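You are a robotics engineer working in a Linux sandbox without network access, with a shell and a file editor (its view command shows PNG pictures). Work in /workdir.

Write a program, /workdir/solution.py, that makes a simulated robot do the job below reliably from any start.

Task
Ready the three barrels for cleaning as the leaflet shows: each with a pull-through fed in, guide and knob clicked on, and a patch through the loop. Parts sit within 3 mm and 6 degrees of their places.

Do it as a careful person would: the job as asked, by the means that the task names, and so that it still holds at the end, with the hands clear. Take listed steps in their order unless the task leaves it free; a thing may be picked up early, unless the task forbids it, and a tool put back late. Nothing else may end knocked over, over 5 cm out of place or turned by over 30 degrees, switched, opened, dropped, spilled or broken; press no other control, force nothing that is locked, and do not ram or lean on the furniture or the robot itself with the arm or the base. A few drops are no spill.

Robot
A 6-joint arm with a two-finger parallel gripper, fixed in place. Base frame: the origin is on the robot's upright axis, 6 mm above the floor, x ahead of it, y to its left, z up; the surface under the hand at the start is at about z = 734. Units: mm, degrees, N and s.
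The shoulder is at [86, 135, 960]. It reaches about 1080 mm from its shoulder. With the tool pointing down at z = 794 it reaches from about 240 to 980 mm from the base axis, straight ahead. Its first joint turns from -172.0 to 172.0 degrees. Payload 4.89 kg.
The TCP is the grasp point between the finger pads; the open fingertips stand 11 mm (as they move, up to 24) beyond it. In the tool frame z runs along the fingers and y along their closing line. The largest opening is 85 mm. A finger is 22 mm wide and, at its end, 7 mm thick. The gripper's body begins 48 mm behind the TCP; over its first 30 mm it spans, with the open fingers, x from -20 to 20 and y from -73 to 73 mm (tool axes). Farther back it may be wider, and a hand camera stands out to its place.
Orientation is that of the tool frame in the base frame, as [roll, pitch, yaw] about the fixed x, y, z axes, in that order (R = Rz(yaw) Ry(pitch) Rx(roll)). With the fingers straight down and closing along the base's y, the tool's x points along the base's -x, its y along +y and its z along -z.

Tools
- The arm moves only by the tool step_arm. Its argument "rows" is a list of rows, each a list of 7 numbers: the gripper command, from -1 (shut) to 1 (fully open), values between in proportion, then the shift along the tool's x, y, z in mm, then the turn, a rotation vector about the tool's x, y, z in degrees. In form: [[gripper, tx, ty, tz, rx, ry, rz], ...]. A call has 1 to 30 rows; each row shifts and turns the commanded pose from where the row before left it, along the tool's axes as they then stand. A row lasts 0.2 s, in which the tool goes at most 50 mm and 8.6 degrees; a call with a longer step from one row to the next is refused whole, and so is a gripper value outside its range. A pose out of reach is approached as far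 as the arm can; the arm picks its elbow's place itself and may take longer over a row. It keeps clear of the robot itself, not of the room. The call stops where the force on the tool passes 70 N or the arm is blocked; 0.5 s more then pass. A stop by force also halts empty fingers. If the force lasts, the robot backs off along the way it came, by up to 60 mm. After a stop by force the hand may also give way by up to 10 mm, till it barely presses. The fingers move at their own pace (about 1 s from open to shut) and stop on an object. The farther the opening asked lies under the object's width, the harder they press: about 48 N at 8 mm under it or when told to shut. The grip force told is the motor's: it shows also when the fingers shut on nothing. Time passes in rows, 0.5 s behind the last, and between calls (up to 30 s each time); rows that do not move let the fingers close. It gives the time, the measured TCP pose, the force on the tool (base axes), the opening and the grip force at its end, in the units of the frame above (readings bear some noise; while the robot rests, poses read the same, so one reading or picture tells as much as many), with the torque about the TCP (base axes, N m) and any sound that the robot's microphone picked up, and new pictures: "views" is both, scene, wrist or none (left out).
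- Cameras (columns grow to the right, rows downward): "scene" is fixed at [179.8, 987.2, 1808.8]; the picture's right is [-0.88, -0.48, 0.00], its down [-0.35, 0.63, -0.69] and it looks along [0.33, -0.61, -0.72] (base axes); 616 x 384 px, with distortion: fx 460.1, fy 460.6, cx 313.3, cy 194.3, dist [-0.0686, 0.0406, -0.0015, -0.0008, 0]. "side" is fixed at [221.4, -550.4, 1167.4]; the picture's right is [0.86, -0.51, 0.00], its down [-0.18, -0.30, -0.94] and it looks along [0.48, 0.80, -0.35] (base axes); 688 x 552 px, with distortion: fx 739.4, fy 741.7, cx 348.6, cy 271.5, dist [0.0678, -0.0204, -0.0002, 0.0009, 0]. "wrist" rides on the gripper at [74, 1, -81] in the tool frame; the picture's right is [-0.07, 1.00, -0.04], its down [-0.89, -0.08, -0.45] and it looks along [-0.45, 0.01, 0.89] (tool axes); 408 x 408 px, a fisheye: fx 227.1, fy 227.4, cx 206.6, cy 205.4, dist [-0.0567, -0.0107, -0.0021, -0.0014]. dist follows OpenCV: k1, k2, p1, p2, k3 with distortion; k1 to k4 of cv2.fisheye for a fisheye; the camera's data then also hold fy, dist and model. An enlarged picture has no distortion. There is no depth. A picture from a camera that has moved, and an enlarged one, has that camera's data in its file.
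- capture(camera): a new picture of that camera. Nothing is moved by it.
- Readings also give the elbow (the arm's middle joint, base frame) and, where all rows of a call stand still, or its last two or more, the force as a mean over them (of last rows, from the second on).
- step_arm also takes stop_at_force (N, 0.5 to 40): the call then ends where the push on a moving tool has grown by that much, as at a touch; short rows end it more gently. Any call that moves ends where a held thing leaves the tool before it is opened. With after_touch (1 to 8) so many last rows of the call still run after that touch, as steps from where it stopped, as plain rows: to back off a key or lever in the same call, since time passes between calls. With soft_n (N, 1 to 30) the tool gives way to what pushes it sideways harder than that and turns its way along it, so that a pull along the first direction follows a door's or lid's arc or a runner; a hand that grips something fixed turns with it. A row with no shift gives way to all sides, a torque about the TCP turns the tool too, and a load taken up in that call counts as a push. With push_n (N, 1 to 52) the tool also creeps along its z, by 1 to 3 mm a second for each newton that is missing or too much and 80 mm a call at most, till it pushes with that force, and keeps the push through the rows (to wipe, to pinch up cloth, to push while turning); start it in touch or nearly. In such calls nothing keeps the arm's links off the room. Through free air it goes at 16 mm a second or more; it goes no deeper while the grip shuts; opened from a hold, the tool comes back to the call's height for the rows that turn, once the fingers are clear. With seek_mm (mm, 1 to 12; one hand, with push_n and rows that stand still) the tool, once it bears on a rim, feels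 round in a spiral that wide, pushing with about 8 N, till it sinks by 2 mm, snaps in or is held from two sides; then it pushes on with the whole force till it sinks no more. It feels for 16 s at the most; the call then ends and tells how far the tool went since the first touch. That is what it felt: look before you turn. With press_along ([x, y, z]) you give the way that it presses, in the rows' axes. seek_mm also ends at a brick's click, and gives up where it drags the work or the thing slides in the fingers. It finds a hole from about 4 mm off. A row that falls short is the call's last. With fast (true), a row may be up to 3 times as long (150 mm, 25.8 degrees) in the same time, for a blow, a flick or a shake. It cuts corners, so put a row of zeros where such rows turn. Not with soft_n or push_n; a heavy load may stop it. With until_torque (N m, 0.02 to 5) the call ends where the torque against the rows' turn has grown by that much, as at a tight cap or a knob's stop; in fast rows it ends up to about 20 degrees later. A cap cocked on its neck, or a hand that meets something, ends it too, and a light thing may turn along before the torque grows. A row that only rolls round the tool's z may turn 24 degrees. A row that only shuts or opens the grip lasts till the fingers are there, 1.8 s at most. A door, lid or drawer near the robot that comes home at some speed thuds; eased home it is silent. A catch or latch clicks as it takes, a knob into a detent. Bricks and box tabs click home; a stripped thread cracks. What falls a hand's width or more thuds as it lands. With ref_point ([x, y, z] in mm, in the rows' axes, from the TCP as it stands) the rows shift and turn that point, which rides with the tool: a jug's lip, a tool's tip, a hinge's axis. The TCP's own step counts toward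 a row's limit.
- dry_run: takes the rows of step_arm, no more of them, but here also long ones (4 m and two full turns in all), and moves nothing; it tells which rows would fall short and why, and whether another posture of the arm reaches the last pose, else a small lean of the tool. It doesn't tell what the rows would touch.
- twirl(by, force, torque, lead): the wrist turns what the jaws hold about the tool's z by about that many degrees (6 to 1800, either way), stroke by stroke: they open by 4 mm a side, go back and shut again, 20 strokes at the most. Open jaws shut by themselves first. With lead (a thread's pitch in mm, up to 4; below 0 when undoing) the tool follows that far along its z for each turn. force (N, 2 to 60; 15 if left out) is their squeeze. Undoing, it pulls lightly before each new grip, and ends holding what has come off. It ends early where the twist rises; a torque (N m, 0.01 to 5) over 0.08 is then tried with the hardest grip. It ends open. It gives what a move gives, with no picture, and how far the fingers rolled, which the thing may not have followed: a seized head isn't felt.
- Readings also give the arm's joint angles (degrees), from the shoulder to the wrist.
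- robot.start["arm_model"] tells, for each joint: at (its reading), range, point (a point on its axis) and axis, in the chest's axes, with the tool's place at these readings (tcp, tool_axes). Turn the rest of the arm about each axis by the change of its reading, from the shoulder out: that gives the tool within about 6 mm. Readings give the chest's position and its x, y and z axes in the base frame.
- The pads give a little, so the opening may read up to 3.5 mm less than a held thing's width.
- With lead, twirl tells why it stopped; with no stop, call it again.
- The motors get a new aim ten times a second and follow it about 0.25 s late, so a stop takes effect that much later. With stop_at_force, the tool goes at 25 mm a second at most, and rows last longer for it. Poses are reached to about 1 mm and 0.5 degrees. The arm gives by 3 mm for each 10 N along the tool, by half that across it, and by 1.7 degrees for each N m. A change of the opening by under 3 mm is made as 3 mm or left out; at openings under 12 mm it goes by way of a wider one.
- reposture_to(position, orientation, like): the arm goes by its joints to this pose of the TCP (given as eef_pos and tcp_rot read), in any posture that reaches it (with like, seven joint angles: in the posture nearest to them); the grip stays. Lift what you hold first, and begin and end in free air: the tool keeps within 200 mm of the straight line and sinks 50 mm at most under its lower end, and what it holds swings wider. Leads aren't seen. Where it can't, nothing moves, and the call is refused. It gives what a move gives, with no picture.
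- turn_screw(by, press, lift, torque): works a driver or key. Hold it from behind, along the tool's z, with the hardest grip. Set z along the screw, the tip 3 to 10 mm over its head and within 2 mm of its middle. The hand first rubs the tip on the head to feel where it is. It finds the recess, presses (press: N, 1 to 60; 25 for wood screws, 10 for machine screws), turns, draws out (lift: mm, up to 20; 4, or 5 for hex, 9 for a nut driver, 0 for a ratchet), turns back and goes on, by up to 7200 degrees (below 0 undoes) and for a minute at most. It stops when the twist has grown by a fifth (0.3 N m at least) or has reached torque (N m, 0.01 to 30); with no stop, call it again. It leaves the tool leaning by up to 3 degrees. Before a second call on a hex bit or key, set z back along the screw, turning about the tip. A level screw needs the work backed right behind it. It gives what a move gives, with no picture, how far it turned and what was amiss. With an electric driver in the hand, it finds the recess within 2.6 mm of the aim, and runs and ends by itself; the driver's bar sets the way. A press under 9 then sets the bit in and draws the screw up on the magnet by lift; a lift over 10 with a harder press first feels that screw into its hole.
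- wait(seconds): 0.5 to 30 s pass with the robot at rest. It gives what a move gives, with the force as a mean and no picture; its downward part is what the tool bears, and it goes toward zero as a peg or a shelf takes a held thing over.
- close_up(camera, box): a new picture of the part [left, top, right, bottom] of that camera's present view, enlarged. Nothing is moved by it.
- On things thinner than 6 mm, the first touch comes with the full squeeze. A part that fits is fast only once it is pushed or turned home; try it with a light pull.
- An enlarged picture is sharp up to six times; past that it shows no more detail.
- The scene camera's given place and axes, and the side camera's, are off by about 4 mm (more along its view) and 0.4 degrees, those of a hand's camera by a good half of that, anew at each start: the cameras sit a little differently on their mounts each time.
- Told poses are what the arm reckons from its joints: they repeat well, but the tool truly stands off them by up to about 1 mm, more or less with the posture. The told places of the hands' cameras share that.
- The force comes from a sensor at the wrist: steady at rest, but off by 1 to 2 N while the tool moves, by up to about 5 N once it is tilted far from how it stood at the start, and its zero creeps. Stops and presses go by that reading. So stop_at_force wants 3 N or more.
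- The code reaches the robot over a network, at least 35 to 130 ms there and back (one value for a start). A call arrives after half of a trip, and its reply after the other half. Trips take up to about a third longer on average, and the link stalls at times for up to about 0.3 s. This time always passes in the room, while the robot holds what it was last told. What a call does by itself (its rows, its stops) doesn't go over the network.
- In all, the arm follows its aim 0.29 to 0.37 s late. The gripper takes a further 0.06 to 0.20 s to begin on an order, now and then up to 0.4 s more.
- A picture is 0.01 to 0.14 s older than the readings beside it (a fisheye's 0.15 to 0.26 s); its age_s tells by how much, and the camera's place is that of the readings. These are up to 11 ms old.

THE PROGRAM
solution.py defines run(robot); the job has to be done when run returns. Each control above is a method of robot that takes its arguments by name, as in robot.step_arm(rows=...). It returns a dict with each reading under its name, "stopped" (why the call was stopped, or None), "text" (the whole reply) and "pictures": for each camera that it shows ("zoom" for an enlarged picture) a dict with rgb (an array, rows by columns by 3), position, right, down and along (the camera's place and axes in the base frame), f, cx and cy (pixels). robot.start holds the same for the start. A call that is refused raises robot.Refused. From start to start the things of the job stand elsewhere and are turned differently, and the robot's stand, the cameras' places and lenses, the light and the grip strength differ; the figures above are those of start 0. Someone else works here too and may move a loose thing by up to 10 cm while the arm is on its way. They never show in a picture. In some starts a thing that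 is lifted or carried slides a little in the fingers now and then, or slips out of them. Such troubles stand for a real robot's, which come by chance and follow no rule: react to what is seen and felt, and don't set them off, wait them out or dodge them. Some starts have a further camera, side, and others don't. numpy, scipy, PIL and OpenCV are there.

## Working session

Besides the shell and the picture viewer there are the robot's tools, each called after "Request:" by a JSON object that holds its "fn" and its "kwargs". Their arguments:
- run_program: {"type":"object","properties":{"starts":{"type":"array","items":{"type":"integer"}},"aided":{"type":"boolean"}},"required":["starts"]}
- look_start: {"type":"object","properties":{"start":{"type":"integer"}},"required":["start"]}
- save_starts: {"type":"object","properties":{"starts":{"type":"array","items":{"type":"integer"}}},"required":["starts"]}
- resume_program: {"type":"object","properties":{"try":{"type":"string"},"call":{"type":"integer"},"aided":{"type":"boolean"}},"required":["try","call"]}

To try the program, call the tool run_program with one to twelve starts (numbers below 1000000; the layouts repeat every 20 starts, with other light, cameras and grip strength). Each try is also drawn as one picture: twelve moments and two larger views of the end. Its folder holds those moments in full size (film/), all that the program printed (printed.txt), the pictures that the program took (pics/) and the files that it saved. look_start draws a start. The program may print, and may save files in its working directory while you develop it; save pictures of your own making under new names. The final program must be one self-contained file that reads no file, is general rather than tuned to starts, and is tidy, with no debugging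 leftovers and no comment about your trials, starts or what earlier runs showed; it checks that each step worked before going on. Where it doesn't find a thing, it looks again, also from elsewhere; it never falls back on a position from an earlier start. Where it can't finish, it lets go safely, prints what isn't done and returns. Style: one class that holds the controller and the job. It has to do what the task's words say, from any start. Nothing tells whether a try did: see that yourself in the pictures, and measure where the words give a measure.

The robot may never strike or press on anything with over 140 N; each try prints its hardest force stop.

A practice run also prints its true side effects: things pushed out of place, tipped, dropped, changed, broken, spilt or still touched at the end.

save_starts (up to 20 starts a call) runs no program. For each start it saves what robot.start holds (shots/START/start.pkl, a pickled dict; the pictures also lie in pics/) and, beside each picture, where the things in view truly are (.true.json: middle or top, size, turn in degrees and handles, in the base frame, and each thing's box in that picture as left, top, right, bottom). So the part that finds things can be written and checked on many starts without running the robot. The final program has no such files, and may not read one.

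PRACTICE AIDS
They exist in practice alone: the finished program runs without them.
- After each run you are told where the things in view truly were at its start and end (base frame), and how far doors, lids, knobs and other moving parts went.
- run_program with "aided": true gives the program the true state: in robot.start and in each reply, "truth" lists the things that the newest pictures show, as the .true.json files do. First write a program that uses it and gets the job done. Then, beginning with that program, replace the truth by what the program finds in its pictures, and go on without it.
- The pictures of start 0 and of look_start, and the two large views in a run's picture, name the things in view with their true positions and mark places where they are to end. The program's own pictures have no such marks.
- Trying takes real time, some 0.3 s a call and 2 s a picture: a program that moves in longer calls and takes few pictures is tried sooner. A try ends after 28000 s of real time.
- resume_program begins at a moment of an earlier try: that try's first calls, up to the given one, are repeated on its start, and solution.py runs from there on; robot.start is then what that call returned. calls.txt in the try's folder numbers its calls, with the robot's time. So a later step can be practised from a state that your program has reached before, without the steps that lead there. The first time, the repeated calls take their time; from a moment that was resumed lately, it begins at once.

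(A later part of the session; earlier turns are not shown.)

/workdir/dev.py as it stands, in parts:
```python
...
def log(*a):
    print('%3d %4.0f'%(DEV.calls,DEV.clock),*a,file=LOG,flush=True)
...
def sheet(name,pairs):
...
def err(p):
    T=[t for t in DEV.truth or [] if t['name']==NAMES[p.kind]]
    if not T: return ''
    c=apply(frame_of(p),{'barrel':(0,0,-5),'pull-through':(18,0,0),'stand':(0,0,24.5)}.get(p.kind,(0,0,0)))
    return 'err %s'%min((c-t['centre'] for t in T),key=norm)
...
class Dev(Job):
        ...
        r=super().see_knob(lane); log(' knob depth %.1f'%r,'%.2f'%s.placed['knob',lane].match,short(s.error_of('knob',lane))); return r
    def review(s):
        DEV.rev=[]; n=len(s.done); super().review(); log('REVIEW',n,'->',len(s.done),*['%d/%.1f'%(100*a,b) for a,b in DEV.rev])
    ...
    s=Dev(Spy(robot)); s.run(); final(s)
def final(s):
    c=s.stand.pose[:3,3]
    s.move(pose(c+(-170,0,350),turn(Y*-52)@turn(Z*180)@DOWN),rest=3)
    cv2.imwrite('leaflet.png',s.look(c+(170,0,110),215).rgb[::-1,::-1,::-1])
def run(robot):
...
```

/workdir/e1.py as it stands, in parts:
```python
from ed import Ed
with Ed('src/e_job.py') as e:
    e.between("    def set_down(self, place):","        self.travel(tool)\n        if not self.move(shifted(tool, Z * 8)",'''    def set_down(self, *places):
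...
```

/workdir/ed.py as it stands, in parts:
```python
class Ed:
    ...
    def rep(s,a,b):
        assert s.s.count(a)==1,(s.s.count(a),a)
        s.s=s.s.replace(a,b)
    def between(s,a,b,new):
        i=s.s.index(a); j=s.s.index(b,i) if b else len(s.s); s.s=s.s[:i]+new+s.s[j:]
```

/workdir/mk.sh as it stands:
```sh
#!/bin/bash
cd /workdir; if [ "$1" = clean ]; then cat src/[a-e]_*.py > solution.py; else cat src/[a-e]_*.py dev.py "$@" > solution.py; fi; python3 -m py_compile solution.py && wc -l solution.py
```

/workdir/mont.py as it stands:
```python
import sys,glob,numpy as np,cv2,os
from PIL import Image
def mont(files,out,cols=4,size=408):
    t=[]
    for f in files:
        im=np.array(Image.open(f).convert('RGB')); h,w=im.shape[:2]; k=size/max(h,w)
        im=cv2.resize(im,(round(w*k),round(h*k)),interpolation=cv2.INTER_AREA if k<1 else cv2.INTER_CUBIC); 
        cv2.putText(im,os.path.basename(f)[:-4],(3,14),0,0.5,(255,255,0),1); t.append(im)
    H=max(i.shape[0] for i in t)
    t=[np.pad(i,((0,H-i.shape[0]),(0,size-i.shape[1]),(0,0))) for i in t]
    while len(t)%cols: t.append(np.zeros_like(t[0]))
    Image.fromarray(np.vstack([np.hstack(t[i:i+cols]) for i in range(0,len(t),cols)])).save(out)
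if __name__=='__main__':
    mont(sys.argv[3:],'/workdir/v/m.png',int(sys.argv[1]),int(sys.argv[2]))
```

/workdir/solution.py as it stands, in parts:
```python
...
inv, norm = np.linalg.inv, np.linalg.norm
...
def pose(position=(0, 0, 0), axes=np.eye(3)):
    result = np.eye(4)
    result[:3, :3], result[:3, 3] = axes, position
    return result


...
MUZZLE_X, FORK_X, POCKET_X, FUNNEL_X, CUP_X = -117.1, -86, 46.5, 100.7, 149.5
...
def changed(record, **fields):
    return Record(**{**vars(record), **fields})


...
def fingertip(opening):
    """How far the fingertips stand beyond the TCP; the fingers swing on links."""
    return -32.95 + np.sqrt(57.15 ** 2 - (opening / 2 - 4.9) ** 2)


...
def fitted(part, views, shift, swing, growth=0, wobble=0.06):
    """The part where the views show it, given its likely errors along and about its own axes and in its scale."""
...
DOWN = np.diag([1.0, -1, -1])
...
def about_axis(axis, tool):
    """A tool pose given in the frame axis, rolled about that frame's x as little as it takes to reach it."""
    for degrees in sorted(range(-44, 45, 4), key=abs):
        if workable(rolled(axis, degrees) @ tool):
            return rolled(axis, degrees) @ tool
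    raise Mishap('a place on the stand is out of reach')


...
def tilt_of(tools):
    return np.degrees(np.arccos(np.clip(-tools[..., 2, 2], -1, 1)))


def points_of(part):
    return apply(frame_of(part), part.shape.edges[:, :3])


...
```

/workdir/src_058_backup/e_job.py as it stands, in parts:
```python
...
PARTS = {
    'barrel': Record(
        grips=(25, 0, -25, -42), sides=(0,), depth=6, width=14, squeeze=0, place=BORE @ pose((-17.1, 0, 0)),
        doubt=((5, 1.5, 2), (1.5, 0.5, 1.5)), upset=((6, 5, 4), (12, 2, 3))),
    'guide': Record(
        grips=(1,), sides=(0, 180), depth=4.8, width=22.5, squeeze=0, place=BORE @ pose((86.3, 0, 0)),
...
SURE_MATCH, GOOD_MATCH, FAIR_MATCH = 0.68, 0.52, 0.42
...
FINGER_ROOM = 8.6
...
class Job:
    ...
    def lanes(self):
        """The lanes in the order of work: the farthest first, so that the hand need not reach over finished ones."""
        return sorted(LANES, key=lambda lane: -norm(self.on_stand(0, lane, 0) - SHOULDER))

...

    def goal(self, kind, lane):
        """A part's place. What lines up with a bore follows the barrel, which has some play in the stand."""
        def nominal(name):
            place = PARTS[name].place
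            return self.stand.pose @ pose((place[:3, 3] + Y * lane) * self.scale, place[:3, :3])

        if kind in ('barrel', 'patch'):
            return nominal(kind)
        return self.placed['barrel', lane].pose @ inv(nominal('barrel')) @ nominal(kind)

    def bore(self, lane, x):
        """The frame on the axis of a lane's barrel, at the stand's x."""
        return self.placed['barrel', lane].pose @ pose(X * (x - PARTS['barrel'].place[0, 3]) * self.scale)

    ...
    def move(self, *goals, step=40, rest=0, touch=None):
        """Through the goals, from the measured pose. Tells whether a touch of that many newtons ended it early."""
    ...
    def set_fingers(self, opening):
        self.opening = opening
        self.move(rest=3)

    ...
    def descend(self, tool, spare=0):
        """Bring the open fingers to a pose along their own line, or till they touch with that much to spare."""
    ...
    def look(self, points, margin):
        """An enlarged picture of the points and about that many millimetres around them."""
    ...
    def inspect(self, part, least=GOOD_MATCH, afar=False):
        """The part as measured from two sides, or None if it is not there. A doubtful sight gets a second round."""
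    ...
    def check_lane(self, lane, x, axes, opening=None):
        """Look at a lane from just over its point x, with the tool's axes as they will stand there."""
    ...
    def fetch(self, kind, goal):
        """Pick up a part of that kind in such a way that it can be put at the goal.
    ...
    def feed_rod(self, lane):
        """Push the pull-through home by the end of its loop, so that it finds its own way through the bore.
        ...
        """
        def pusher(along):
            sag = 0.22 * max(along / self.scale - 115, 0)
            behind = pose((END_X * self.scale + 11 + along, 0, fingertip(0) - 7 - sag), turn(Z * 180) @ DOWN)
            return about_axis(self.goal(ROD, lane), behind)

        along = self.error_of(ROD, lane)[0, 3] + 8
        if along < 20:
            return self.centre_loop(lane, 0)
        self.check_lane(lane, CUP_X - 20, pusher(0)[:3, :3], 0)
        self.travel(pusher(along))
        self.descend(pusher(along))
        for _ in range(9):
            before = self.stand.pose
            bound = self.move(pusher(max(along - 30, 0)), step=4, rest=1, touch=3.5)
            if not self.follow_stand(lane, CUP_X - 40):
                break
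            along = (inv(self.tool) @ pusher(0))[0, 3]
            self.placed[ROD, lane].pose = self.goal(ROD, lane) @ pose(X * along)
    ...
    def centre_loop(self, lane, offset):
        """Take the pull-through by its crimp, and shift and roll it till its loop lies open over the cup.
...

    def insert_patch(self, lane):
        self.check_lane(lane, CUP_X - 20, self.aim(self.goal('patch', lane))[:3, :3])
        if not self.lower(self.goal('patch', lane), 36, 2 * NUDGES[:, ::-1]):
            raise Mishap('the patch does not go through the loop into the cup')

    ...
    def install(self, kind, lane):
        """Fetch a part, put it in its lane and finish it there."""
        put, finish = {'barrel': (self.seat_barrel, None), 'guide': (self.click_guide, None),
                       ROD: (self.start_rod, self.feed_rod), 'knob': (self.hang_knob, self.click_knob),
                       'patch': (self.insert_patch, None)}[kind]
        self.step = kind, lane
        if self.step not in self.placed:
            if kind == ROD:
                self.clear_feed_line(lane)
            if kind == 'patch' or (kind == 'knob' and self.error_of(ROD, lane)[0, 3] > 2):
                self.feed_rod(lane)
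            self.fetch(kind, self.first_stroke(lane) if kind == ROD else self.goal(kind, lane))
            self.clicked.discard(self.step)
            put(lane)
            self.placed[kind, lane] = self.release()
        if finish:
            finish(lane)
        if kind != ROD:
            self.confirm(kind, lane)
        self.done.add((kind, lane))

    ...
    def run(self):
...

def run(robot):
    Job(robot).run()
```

```bash
cd /workdir && cp solution.py solution_060_clean.py.txt && cat > e.py <<'E'
from ed import Ed
with Ed('src/e_job.py') as e:
    e.between("    def goal(self, kind, lane):","    def bore(self, lane, x):",'''    def nominal(self, kind, lane):
        place = PARTS[kind].place
        return self.stand.pose @ pose((place[:3, 3] + Y * lane) * self.scale, place[:3, :3])

    def goal(self, kind, lane):
        """A part's place. What lines up with a bore follows the barrel, which has some play in the stand."""
        if kind in ('barrel', 'patch'):
            return self.nominal(kind, lane)
        return self.placed['barrel', lane].pose @ inv(self.nominal('barrel', lane)) @ self.nominal(kind, lane)

''')
    e.rep("""                return self.centre_loop(lane, 0)
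            if neck < FINGER_ROOM:""","""                self.centre_loop(lane, 0)
                return self.centre_knob(lane)
            if neck < FINGER_ROOM:""")
    e.rep("""    def insert_patch(self, lane):
""",'''    def knob_aside(self, lane):
        """How far a clicked-on knob is seen to the side of its lane's middle."""
        place = self.nominal('knob', lane)
        knob = changed(self.placed['knob', lane], pose=place)
        knob = fitted(knob, [self.look(points_of(knob), 12)], (1.5, 1.5, 0.5), 0, 0, 0.02)
        return (inv(place) @ knob.pose)[1, 3] if knob.match > FAIR_MATCH else 0

    def centre_knob(self, lane):
        """Take up the sideways play of barrel and pull-through by narrowing the fingers about the knob."""
        width = PARTS['knob'].width * self.scale
        astride = pose(Z * (fingertip(width) - 6), DOWN)
        for allowed in (0.8, 1.1):
            self.check_lane(lane, MUZZLE_X, about_axis(self.nominal('knob', lane), astride)[:3, :3], width + 10)
            if abs(self.knob_aside(lane)) < allowed:
                return
            self.descend(about_axis(self.nominal('knob', lane), astride))
            self.set_fingers(width + 0.5)
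            self.set_fingers(width + 10)
            self.move(self.tool @ pose(-Z * 30), step=15)

    def insert_patch(self, lane):
''')
    e.rep("""                self.feed_rod(lane)
            self.fetch(""","""                self.feed_rod(lane)
            if kind == 'patch':
                self.centre_knob(lane)
            self.fetch(""")
with Ed('dev.py') as e:
    e.rep("    def review(s):","""    def knob_aside(s,lane):
        DEV.fits=[]; r=super().knob_aside(lane); log('ASIDE',lane,'%.2f'%r,'m %.2f'%DEV.fits[0][0],'bore %.2f'%(inv(s.nominal('knob',lane))@s.goal('knob',lane))[1,3],'tilt %.0f'%tilt_of(s.tool),err(DEV.fits[0][1][0][0]),sheet('aside',DEV.fits[0][1])); return r
    def review(s):""")
    e.between("def final(s):","def run(robot):","""def final(s):
    for lane in s.lanes():
        k=s.inspect(s.placed['knob',lane]); log('END',lane,(inv(s.nominal('knob',lane))@k.pose)[:3,3])
""")
E
python e.py && ./mk.sh && awk 'length>120 {print FILENAME":"FNR}' src/*
```

```text
1783 solution.py
```

Request:
{"fn": "run_program", "kwargs": {"starts": [143,144,138,141], "aided": true}}

```text
start 143: the program ran to its end; ended at 1223 s after 828 calls; force stops 0; side effects: none; picture: runs/061_start143/film.png
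truly, at the start (base frame, mm): cleaning stand middle [792.0, 230.0, 766.0], turned -79.0 degrees; pistol barrel middle [688.0, 510.0, 764.0], turned -76.0 degrees; pull-through middle [606.0, 156.0, 765.0], turned 2.0 degrees; rolled patch middle [697.0, -60.0, 775.0], turned 39.0 degrees; pistol barrel middle [735.0, 522.0, 764.0], turned -76.0 degrees; pull-through middle [635.0, 157.0, 765.0], turned 2.0 degrees; rolled patch middle [698.0, -84.0, 775.0], turned 176.0 degrees; pistol barrel middle [783.0, 533.0, 764.0], turned -76.0 degrees; pull-through middle [663.0, 158.0, 765.0], turned 2.0 degrees; rolled patch middle [695.0, -141.0, 775.0], turned -44.0 degrees; bore guide middle [813.0, -119.0, 761.0], turned 83.0 degrees; pull knob middle [611.0, 551.0, 762.0], turned -177.0 degrees; bore guide middle [866.0, -105.0, 760.0], turned -81.0 degrees; pull knob middle [614.0, 488.0, 762.0], turned -177.0 degrees; bore guide middle [920.0, -96.0, 760.0], turned -81.0 degrees; pull knob middle [617.0, 426.0, 762.0], turned -177.0 degrees
truly, at the end (base frame, mm): cleaning stand middle [792.0, 230.0, 766.0], turned -79.0 degrees; pistol barrel middle [838.0, 256.0, 780.0], turned -79.0 degrees; pull-through middle [842.0, 233.0, 784.0], turned 12.0 degrees; rolled patch middle [867.0, 106.0, 785.0], turned 39.0 degrees; pistol barrel middle [790.0, 246.0, 780.0], turned -79.0 degrees; pull-through middle [794.0, 223.0, 784.0], turned 12.0 degrees; rolled patch middle [819.0, 96.0, 785.0], turned 170.0 degrees; pistol barrel middle [741.0, 237.0, 780.0], turned -78.0 degrees; pull-through middle [746.0, 215.0, 784.0], turned 12.0 degrees; rolled patch middle [772.0, 86.0, 785.0], turned -43.0 degrees; bore guide middle [856.0, 163.0, 786.0], turned -144.0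 degrees; pull knob middle [717.0, 357.0, 783.0], turned 144.0 degrees; bore guide middle [808.0, 153.0, 786.0], turned -112.0 degrees; pull knob middle [766.0, 365.0, 783.0], turned 145.0 degrees; bore guide middle [760.0, 144.0, 786.0], turned 5.0 degrees; pull knob middle [814.0, 375.0, 783.0], turned 163.0 degrees
710 stopped in row 4: the held thing left the tool; the commanded pose is now the measured one
calls 828 pics 304 real 1225 cpu 81

start 144: the program ran to its end; ended at 1058 s after 749 calls; force stops 0; side effects: none; picture: runs/061_start144/film.png
truly, at the start (base frame, mm): cleaning stand middle [860.0, 193.0, 761.0], turned -82.0 degrees; pistol barrel middle [827.0, 490.0, 760.0], turned -75.0 degrees; pull-through middle [683.0, 161.0, 761.0], turned 176.0 degrees; rolled patch middle [705.0, -62.0, 771.0], turned -66.0 degrees; pistol barrel middle [874.0, 502.0, 760.0], turned -75.0 degrees; pull-through middle [711.0, 159.0, 761.0], turned 176.0 degrees; rolled patch middle [662.0, -109.0, 771.0], turned 178.0 degrees; pistol barrel middle [921.0, 515.0, 760.0], turned -75.0 degrees; pull-through middle [740.0, 157.0, 761.0], turned -4.0 degrees; rolled patch middle [692.0, -125.0, 771.0], turned 16.0 degrees; bore guide middle [709.0, 615.0, 757.0], turned 8.0 degrees; pull knob middle [777.0, -114.0, 758.0], turned 124.0 degrees; bore guide middle [716.0, 562.0, 757.0], turned 6.0 degrees; pull knob middle [828.0, -81.0, 758.0], turned 124.0 degrees; bore guide middle [723.0, 509.0, 757.0], turned 8.0 degrees; pull knob middle [878.0, -48.0, 758.0], turned 124.0 degrees
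truly, at the end (base frame, mm): cleaning stand middle [860.0, 193.0, 761.0], turned -82.0 degrees; pistol barrel middle [905.0, 215.0, 776.0], turned -83.0 degrees; pull-through middle [909.0, 191.0, 780.0], turned -173.0 degrees; rolled patch middle [830.0, 51.0, 781.0], turned -67.0 degrees; pistol barrel middle [857.0, 208.0, 776.0], turned -82.0 degrees; pull-through middle [861.0, 185.0, 780.0], turned -173.0 degrees; rolled patch middle [926.0, 64.0, 781.0], turned 179.0 degrees; pistol barrel middle [810.0, 202.0, 776.0], turned -82.0 degrees; pull-through middle [812.0, 179.0, 780.0], turned 8.0 degrees; rolled patch middle [878.0, 58.0, 781.0], turned 17.0 degrees; bore guide middle [822.0, 108.0, 781.0], turned -34.0 degrees; pull knob middle [890.0, 335.0, 779.0], turned 50.0 degrees; bore guide middle [870.0, 114.0, 781.0], turned -66.0 degrees; pull knob middle [842.0, 328.0, 779.0], turned 151.0 degrees; bore guide middle [917.0, 122.0, 781.0], turned -123.0 degrees; pull knob middle [793.0, 322.0, 779.0], turned 63.0 degrees
calls 749 pics 289 real 1067 cpu 72

start 138: the program ran to its end; ended at 1447 s after 977 calls; force stops 0; side effects: none; picture: runs/061_start138/film.png
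truly, at the start (base frame, mm): cleaning stand middle [784.0, 48.0, 764.0], turned -98.0 degrees; pistol barrel middle [750.0, 395.0, 763.0], turned -88.0 degrees; pull-through middle [604.0, 51.0, 764.0], turned -10.0 degrees; rolled patch middle [567.0, -161.0, 774.0], turned -125.0 degrees; pistol barrel middle [798.0, 397.0, 763.0], turned -88.0 degrees; pull-through middle [631.0, 47.0, 764.0], turned 170.0 degrees; rolled patch middle [586.0, -215.0, 774.0], turned -137.0 degrees; pistol barrel middle [846.0, 399.0, 763.0], turned -88.0 degrees; pull-through middle [658.0, 42.0, 764.0], turned 170.0 degrees; rolled patch middle [564.0, -236.0, 774.0], turned 104.0 degrees; bore guide middle [677.0, 429.0, 759.0], turned 168.0 degrees; pull knob middle [767.0, -228.0, 761.0], turned -96.0 degrees; bore guide middle [666.0, 376.0, 759.0], turned 168.0 degrees; pull knob middle [824.0, -229.0, 761.0], turned -96.0 degrees; bore guide middle [654.0, 323.0, 759.0], turned 168.0 degrees; pull knob middle [881.0, -230.0, 761.0], turned -96.0 degrees
truly, at the end (base frame, mm): cleaning stand middle [784.0, 48.0, 764.0], turned -98.0 degrees; pistol barrel middle [834.0, 56.0, 779.0], turned -98.0 degrees; pull-through middle [831.0, 33.0, 782.0], turned -8.0 degrees; rolled patch middle [812.0, -94.0, 784.0], turned -123.0 degrees; pistol barrel middle [787.0, 64.0, 779.0], turned -98.0 degrees; pull-through middle [784.0, 41.0, 782.0], turned 171.0 degrees; rolled patch middle [717.0, -79.0, 784.0], turned -138.0 degrees; pistol barrel middle [739.0, 71.0, 779.0], turned -98.0 degrees; pull-through middle [735.0, 47.0, 782.0], turned 171.0 degrees; rolled patch middle [764.0, -86.0, 784.0], turned 102.0 degrees; bore guide middle [725.0, -22.0, 784.0], turned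 -63.0 degrees; pull knob middle [852.0, 175.0, 782.0], turned 8.0 degrees; bore guide middle [773.0, -29.0, 784.0], turned -64.0 degrees; pull knob middle [804.0, 183.0, 782.0], turned 106.0 degrees; bore guide middle [821.0, -36.0, 784.0], turned -147.0 degrees; pull knob middle [756.0, 189.0, 782.0], turned 32.0 degrees
81 stopped in row 4: the held thing left the tool; the commanded pose is now the measured one
362 the pull-through does not go into the bore
615 the tip does not go into the knob
915 stopped in row 2: the held thing left the tool; the commanded pose is now the measured one
calls 977 pics 351 real 1465 cpu 91

start 141: the program ran to its end; ended at 1266 s after 806 calls; force stops 0; side effects: none; picture: runs/061_start141/film.png
truly, at the start (base frame, mm): cleaning stand middle [815.0, 237.0, 762.0], turned -90.0 degrees; pistol barrel middle [763.0, 555.0, 761.0], turned -98.0 degrees; pull-through middle [655.0, 202.0, 761.0], turned 2.0 degrees; rolled patch middle [643.0, 11.0, 771.0], turned -120.0 degrees; pistol barrel middle [812.0, 548.0, 761.0], turned -98.0 degrees; pull-through middle [684.0, 203.0, 761.0], turned 2.0 degrees; rolled patch middle [641.0, -27.0, 771.0], turned -168.0 degrees; pistol barrel middle [861.0, 541.0, 761.0], turned -98.0 degrees; pull-through middle [712.0, 204.0, 761.0], turned 2.0 degrees; rolled patch middle [643.0, -67.0, 771.0], turned 56.0 degrees; bore guide middle [734.0, -115.0, 756.0], turned 120.0 degrees; pull knob middle [622.0, 560.0, 757.0], turned 179.0 degrees; bore guide middle [781.0, -88.0, 756.0], turned 120.0 degrees; pull knob middle [621.0, 515.0, 757.0], turned 179.0 degrees; bore guide middle [829.0, -60.0, 756.0], turned 120.0 degrees; pull knob middle [620.0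, 433.0, 757.0], turned 179.0 degrees
truly, at the end (base frame, mm): cleaning stand middle [815.0, 237.0, 762.0], turned -90.0 degrees; pistol barrel middle [865.0, 254.0, 777.0], turned -90.0 degrees; pull-through middle [865.0, 229.0, 780.0], turned 1.0 degrees; rolled patch middle [815.0, 97.0, 782.0], turned -123.0 degrees; pistol barrel middle [815.0, 253.0, 777.0], turned -90.0 degrees; pull-through middle [815.0, 229.0, 780.0], turned 0.0 degrees; rolled patch middle [865.0, 98.0, 782.0], turned -170.0 degrees; pistol barrel middle [765.0, 253.0, 777.0], turned -90.0 degrees; pull-through middle [765.0, 229.0, 780.0], turned 0.0 degrees; rolled patch middle [766.0, 97.0, 782.0], turned 53.0 degrees; bore guide middle [865.0, 157.0, 782.0], turned -97.0 degrees; pull knob middle [766.0, 377.0, 780.0], turned 169.0 degrees; bore guide middle [815.0, 157.0, 782.0], turned -50.0 degrees; pull knob middle [815.0, 377.0, 780.0], turned 53.0 degrees; bore guide middle [765.0, 157.0, 782.0], turned -125.0 degrees; pull knob middle [865.0, 377.0, 780.0], turned 128.0 degrees
584 the tip does not go into the knob
calls 806 pics 313 real 1067 cpu 78
```

```bash
cd /workdir; for d in runs/061*; do echo "## $d"; grep -E "ASIDE|END|MISHAP" $d/log.txt | awk '{$2=""; print}' | cut -c1-100; done
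```

```text
## runs/061_start138
81  MISHAP stopped in row 4: the held thing left the tool; the commanded pose is now the measured on
362  MISHAP the pull-through does not go into the bore
564  ASIDE 52.9 -1.25 m 0.75 bore -0.41 tilt 0 err [-0.2 0.6 -1. ] d107_aside
573  ASIDE 52.9 0.04 m 0.77 bore -0.26 tilt 1 err [ 0.2 0.2 -1. ] d109_aside
615  MISHAP the tip does not go into the knob
715  ASIDE 0 -0.27 m 0.80 bore -0.02 tilt 0 err [-0.3 -0.1 -1.1] d136_aside
783  ASIDE -52.9 -0.70 m 0.80 bore -0.12 tilt 0 err [-0.7 -0. -1.1] d150_aside
806  ASIDE 52.9 -0.02 m 0.78 bore -0.36 tilt 0 err [-0.3 0.3 -0.9] d156_aside
855  ASIDE 0 -0.52 m 0.78 bore 0.15 tilt 0 err [-0.4 -0.3 -1. ] d168_aside
896  ASIDE -52.9 -0.57 m 0.80 bore -0.06 tilt 1 err [-0.6 0. -1.4] d180_aside
915  MISHAP stopped in row 2: the held thing left the tool; the commanded pose is now the measured o
923  ASIDE -52.9 -0.66 m 0.80 bore -0.13 tilt 0 err [-0.4 0.2 -1.3] d187_aside
969  END 52.9 [0.8 0.6 0.4]
973  END 0 [ 0.4 -0.6 0.3]
977  END -52.9 [ 1.2 -0.8 0.4]
## runs/061_start141
479  ASIDE 52.9 0.01 m 0.80 bore -0.33 tilt 0 err [ 0.3 -0.2 -2.6] d100_aside
544  ASIDE 0 -0.25 m 0.80 bore -0.08 tilt 0 err [-0.2 -0.1 -2.6] d114_aside
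584  MISHAP the tip does not go into the knob
667  ASIDE -52.9 0.40 m 0.81 bore 0.13 tilt 1 err [-0.2 0.1 -2.5] d139_aside
677  ASIDE 52.9 -0.02 m 0.82 bore -0.41 tilt 1 err [-0.1 -0.2 -2.2] d144_aside
714  ASIDE 0 -0.36 m 0.80 bore -0.13 tilt 1 err [-0.1 0.1 -2.4] d155_aside
753  ASIDE -52.9 0.53 m 0.81 bore 0.17 tilt 0 err [-0. 0. -2.7] d166_aside
798  END 52.9 [1.2 0.1 0.6]
802  END 0 [ 0.8 -0.6 0.7]
806  END -52.9 [ 1. -0.1 0.4]
## runs/061_start143
493  ASIDE 52.9 0.47 m 0.82 bore 0.55 tilt 0 err [ 0.5 0.5 -0.3] d099_aside
556  ASIDE 0 0.81 m 0.87 bore 0.65 tilt 1 err [ 0.9 0.6 -0.3] d112_aside
566  ASIDE 0 -0.04 m 0.84 bore 0.62 tilt 0 err [-0.1 0.8 -0.3] d114_aside
649  ASIDE -52.9 0.54 m 0.86 bore 0.73 tilt 1 err [ 0.3 0.1 -0.4] d129_aside
659  ASIDE 52.9 0.45 m 0.81 bore 0.51 tilt 1 err [ 0.5 0.3 -0.2] d134_aside
696  ASIDE 0 -0.01 m 0.83 bore 0.66 tilt 0 err [ 0.2 0.5 -0.3] d145_aside
710  MISHAP stopped in row 4: the held thing left the tool; the commanded pose is now the measured o
719  ASIDE 0 0.07 m 0.83 bore 0.68 tilt 0 err [ 0.1 0.7 -0.5] d151_aside
765  ASIDE -52.9 -1.96 m 0.75 bore -0.78 tilt 0 err [ 0.8 0.3 -0.4] d163_aside
776  ASIDE -52.9 0.23 m 0.83 bore -0.18 tilt 0 err [ 0.9 0.6 -0.3] d165_aside
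820  END 52.9 [0.5 1. 0.7]
824  END 0 [0.8 0.3 0.5]
828  END -52.9 [-0.7 0.2 0.7]
## runs/061_start144
465  ASIDE 52.9 -0.07 m 0.83 bore -0.26 tilt 0 err [-0.3 -0.2 -0.5] d097_aside
525  ASIDE 0 -0.84 m 0.79 bore -0.25 tilt 0 err [ 0.1 0.1 -0.8] d110_aside
535  ASIDE 0 0.08 m 0.85 bore -0.26 tilt 0 err [-0.1 0.3 -0.6] d112_aside
609  ASIDE -52.9 -0.67 m 0.83 bore 0.19 tilt 0 err [-0.1 0.3 -0.7] d126_aside
619  ASIDE 52.9 -0.07 m 0.84 bore -0.28 tilt 1 err [-0.1 -0.5 -0.5] d131_aside
658  ASIDE 0 0.03 m 0.84 bore -0.27 tilt 0 err [-0.2 0. -0.4] d142_aside
695  ASIDE -52.9 -0.57 m 0.84 bore 0.24 tilt 1 err [ 0. -0.1 -0.9] d153_aside
741  END 52.9 [ 1. -0.1 0.8]
745  END 0 [1.2 0.2 0.7]
749  END -52.9 [ 0.7 -1. 0.2]
```

```bash
cd /workdir && L(){ awk -v a=$2 -v b=$3 '$1>=a && $1<=b' runs/$1/log.txt | grep -v "wide\|=====" | awk '{$2=""; print}' | cut -c1-135; echo; }; L 061_start143 735 777; L 061_start138 578 616; L 061_start141 549 585
```

```text
736  held 0.69 w 5.0 [-0.1 0. 0. ] [ 0.3 -0.4 0. ] err [ 0.5 -0.7 -1.2] d155_held
738  held 0.72 SLID w 5.0 [ 0. 0.1 -0.7] [0.6 0.2 0. ] err [ 1.3 -0.2 -1.2] d156_held
742  held 0.77 SLID w 5.0 [0. 0. 0.8] [-0.5 0. 0. ] err [ 0.9 -0.6 0.1] d157_held
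748  inspect patch [819.8 96.6 784.4] 0.82/1 by [-0.8 -0.4 -0.6] [-0. -0.2 -0.1] err [ 0.8 0.6 -0.6] d158_ins
748  AT patch 0 [-0.8 -0.4 -0.6] [-0. -0.2 -0.1]
750  lane True 0.66 0.36 0.44 0.00 [-0.2 0.3 0. ] [0. 0. 0.] barrel [0.1 0.6] d159_lane
751  loop True 0.67 [-1.4 0. 0.1] roll -23 err [ 1.1 0.3 -0.1] d160_rod
761  loop True 0.60 [-0.6 0.7 -0.2] roll -21 err [ 2.9 -0.3 -0.3] d161_rod
764  lane True 0.78 0.22 0.49 0.85 [-0.1 -0. 0. ] [0. 0. 0.1] barrel [ 0.1 -0.5] d162_lane
765  ASIDE -52.9 -1.96 m 0.75 bore -0.78 tilt 0 err [ 0.8 0.3 -0.4] d163_aside
775  lane True 0.76 0.21 0.50 0.89 [-0.1 -0. 0. ] [0. 0. 0.] barrel [ 0.1 -0.1] d164_lane
776  ASIDE -52.9 0.23 m 0.83 bore -0.18 tilt 0 err [ 0.9 0.6 -0.3] d165_aside

581  glance knob [ 823.7 -229. 761.1] 0.78/2 by [-2.5 1.5 -1.6] [-0. -0.4 -0.3] err [-0.3 0. 0.1] d111_ins
585  inspect knob [ 823.8 -229.2 760.5] 0.79/2 by [-0.1 0.2 -0.6] [-0. -0.2 0.1] err [-0.2 -0.2 -0.5] d112_ins
585  grasp [ 0. 0. 19.2] tilt 0 j6 -26 room 10.0 open 32 back 0.0 roll -0 -> -0 0.0s
593  held 0.69 w 20.4 [ 0.1 -0.2 0.4] [ 0. -0.1 0.9] err [-0.2 -0.1 -0.6] d113_held
598  lane True 0.68 0.36 0.38 0.85 [ 0.3 -0.4 0. ] [ 0. 0. -0.] barrel [-0.1 0.2] d114_lane
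599  tip True 0.82 [-1. -0.9 0. ] roll -0 err [-1.2 0.6 0.2] knob [-15.5 -0.9 68.5] d115_rod
601  held 0.74 w 20.4 [-0.4 -0. 0.5] [-0. -0.5 0.3] err [-0.2 0. -0.6] d116_held
603  held 0.73 w 20.4 [-0.4 -0. 0.5] [-0. -0.4 0.1] err [ 0.2 -0.2 -0.7] d117_held
610  neck 1.4 err [ 1.4 11.5 -1. ] knob [-1.3 -1. -0.3]
613  neck 1.1 err [ 1.3 11.2 -1. ] knob [-2. -1. -0.5]
615  tip True 0.70 [19.5 -0.4 -0. ] roll -0 err [-0.7 0.2 -0.6] knob [-18.8 -0.9 -0.4] d118_rod
615  MISHAP the tip does not go into the knob

552  glance knob [621.9 559.6 756.8] 0.86/2 by [-0. 0.3 -0.9] [ 0. -0.1 0.8] err [-0.1 -0.4 -0.2] d116_ins
556  inspect knob [622.3 559.5 755.4] 0.79/2 by [-0.1 -0.4 -1.4] [ 0. 0.3 -0.3] err [ 0.3 -0.5 -1.6] d117_ins
556  grasp [ 0. -0. 19.1] tilt 0 j6 126 room 10.0 open 33 back 0.0 roll -0 -> 0 0.0s
562  held 0.80 w 20.4 [0.1 0. 0.4] [-0. 0.1 0.1] err [ 0.3 -0.5 -1.6] d118_held
567  lane True 0.69 0.16 0.37 0.86 [-0.4 -0. 0. ] [0. 0. 0.] barrel [-0.1 -0.3] d119_lane
568  tip True 0.81 [-0.3 -0.5 -0. ] roll -0 err [-0.2 -0.2 -1.2] knob [-14.7 0.2 68.8] d120_rod
570  held 0.81 w 20.4 [-0.5 0. 0.6] [ 0. -0.2 -0.3] err [ 0.3 0.3 -2.1] d121_held
572  held 0.77 w 20.4 [-0.3 -0. 0.2] [ 0. -0.4 -0.1] err [ 0.2 -0.6 -1.5] d122_held
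579  neck 0.7 err [ 0.4 10.5 -2.4] knob [-2.2 -0.1 -0.5]
582  neck 0.2 err [ 0.4 10. -2.4] knob [-2. -1.1 -0.7]
584  tip True 0.72 [20.3 -0.6 0. ] roll -0 err [-0.2 -0.7 -2. ] knob [-18.8 -0.8 0.1] d123_rod
584  MISHAP the tip does not go into the knob
```

```bash
cd /workdir && ./mk.sh clean && python -c "import solution" && grep -c DEV solution.py; wc -l solution.py; awk 'length>120' solution.py | wc -l; cat chk2.py; cat last.sh
```

```text
1670 solution.py
0
1670 solution.py
0
"""stdin lines: start, stand x y z yaw, then 15 x (x y z) in the reply's order"""
import sys,json,numpy as np
K=['b','r','p']*3+['g','k']*3
PL=dict(b=(-17.1,40.95),r=(8.3,45.9),p=(149.5,46.1),g=(86.3,45.9),k=(-150,45.9))
ALL=[]
for l in sys.stdin:
    v=np.array(l.split(),float); n=int(v[0]); c,yaw,P=v[1:4],v[4],v[5:].reshape(15,3)
    T=[t for f in ('wrist','scene') for t in json.load(open('shots/%d/pics/000_%s.true.json'%(n%20,f)))['things'] if t['name']=='cleaning stand']; s=T[0]['size'][0]/347.3
    best=None
    for a in np.radians(yaw+np.linspace(-.5,.5,11)):
        R=np.array([[np.cos(a),-np.sin(a),0],[np.sin(a),np.cos(a),0],[0,0,1]]); Q=(P-c)@R+(0,0,24.5*s)
        lane=np.rint(Q[:,1]/52.9/s); E=Q-s*np.array([(PL[k][0],y*52.9,PL[k][1]) for k,y in zip(K,lane)])
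        if best is None or (E**2).sum()<(best**2).sum(): best=E
    ALL.append(best)
    ok=len({(k,y) for k,y in zip(K,lane)})==15 and abs(lane).max()==1
    print(n,'%.3f'%s,ok,*['%s %.1f'%(k,max(np.linalg.norm(e) for e,kk in zip(best,K) if kk==k)) for k in 'bgrkp'],'knobs',*[e.round(1) for e,kk in zip(best,K) if kk=='k'])
A=np.array(ALL)
for k in 'bgrkp':
    E=A[:,[kk==k for kk in K]].reshape(-1,3); print(k,'mean',E.mean(0).round(2),'sd',E.std(0).round(2),'max xy %.1f'%np.linalg.norm(E[:,:2],axis=1).max())
# last three review close-ups of each try
F=""; for d in "$@"; do F="$F $(ls $d/pics/*zoom.png | sort -t/ -k4 -n | tail -3 | sed -n '1p;3p')"; done; python mont.py ${COLS:-4} ${SIZE:-400} $F
```

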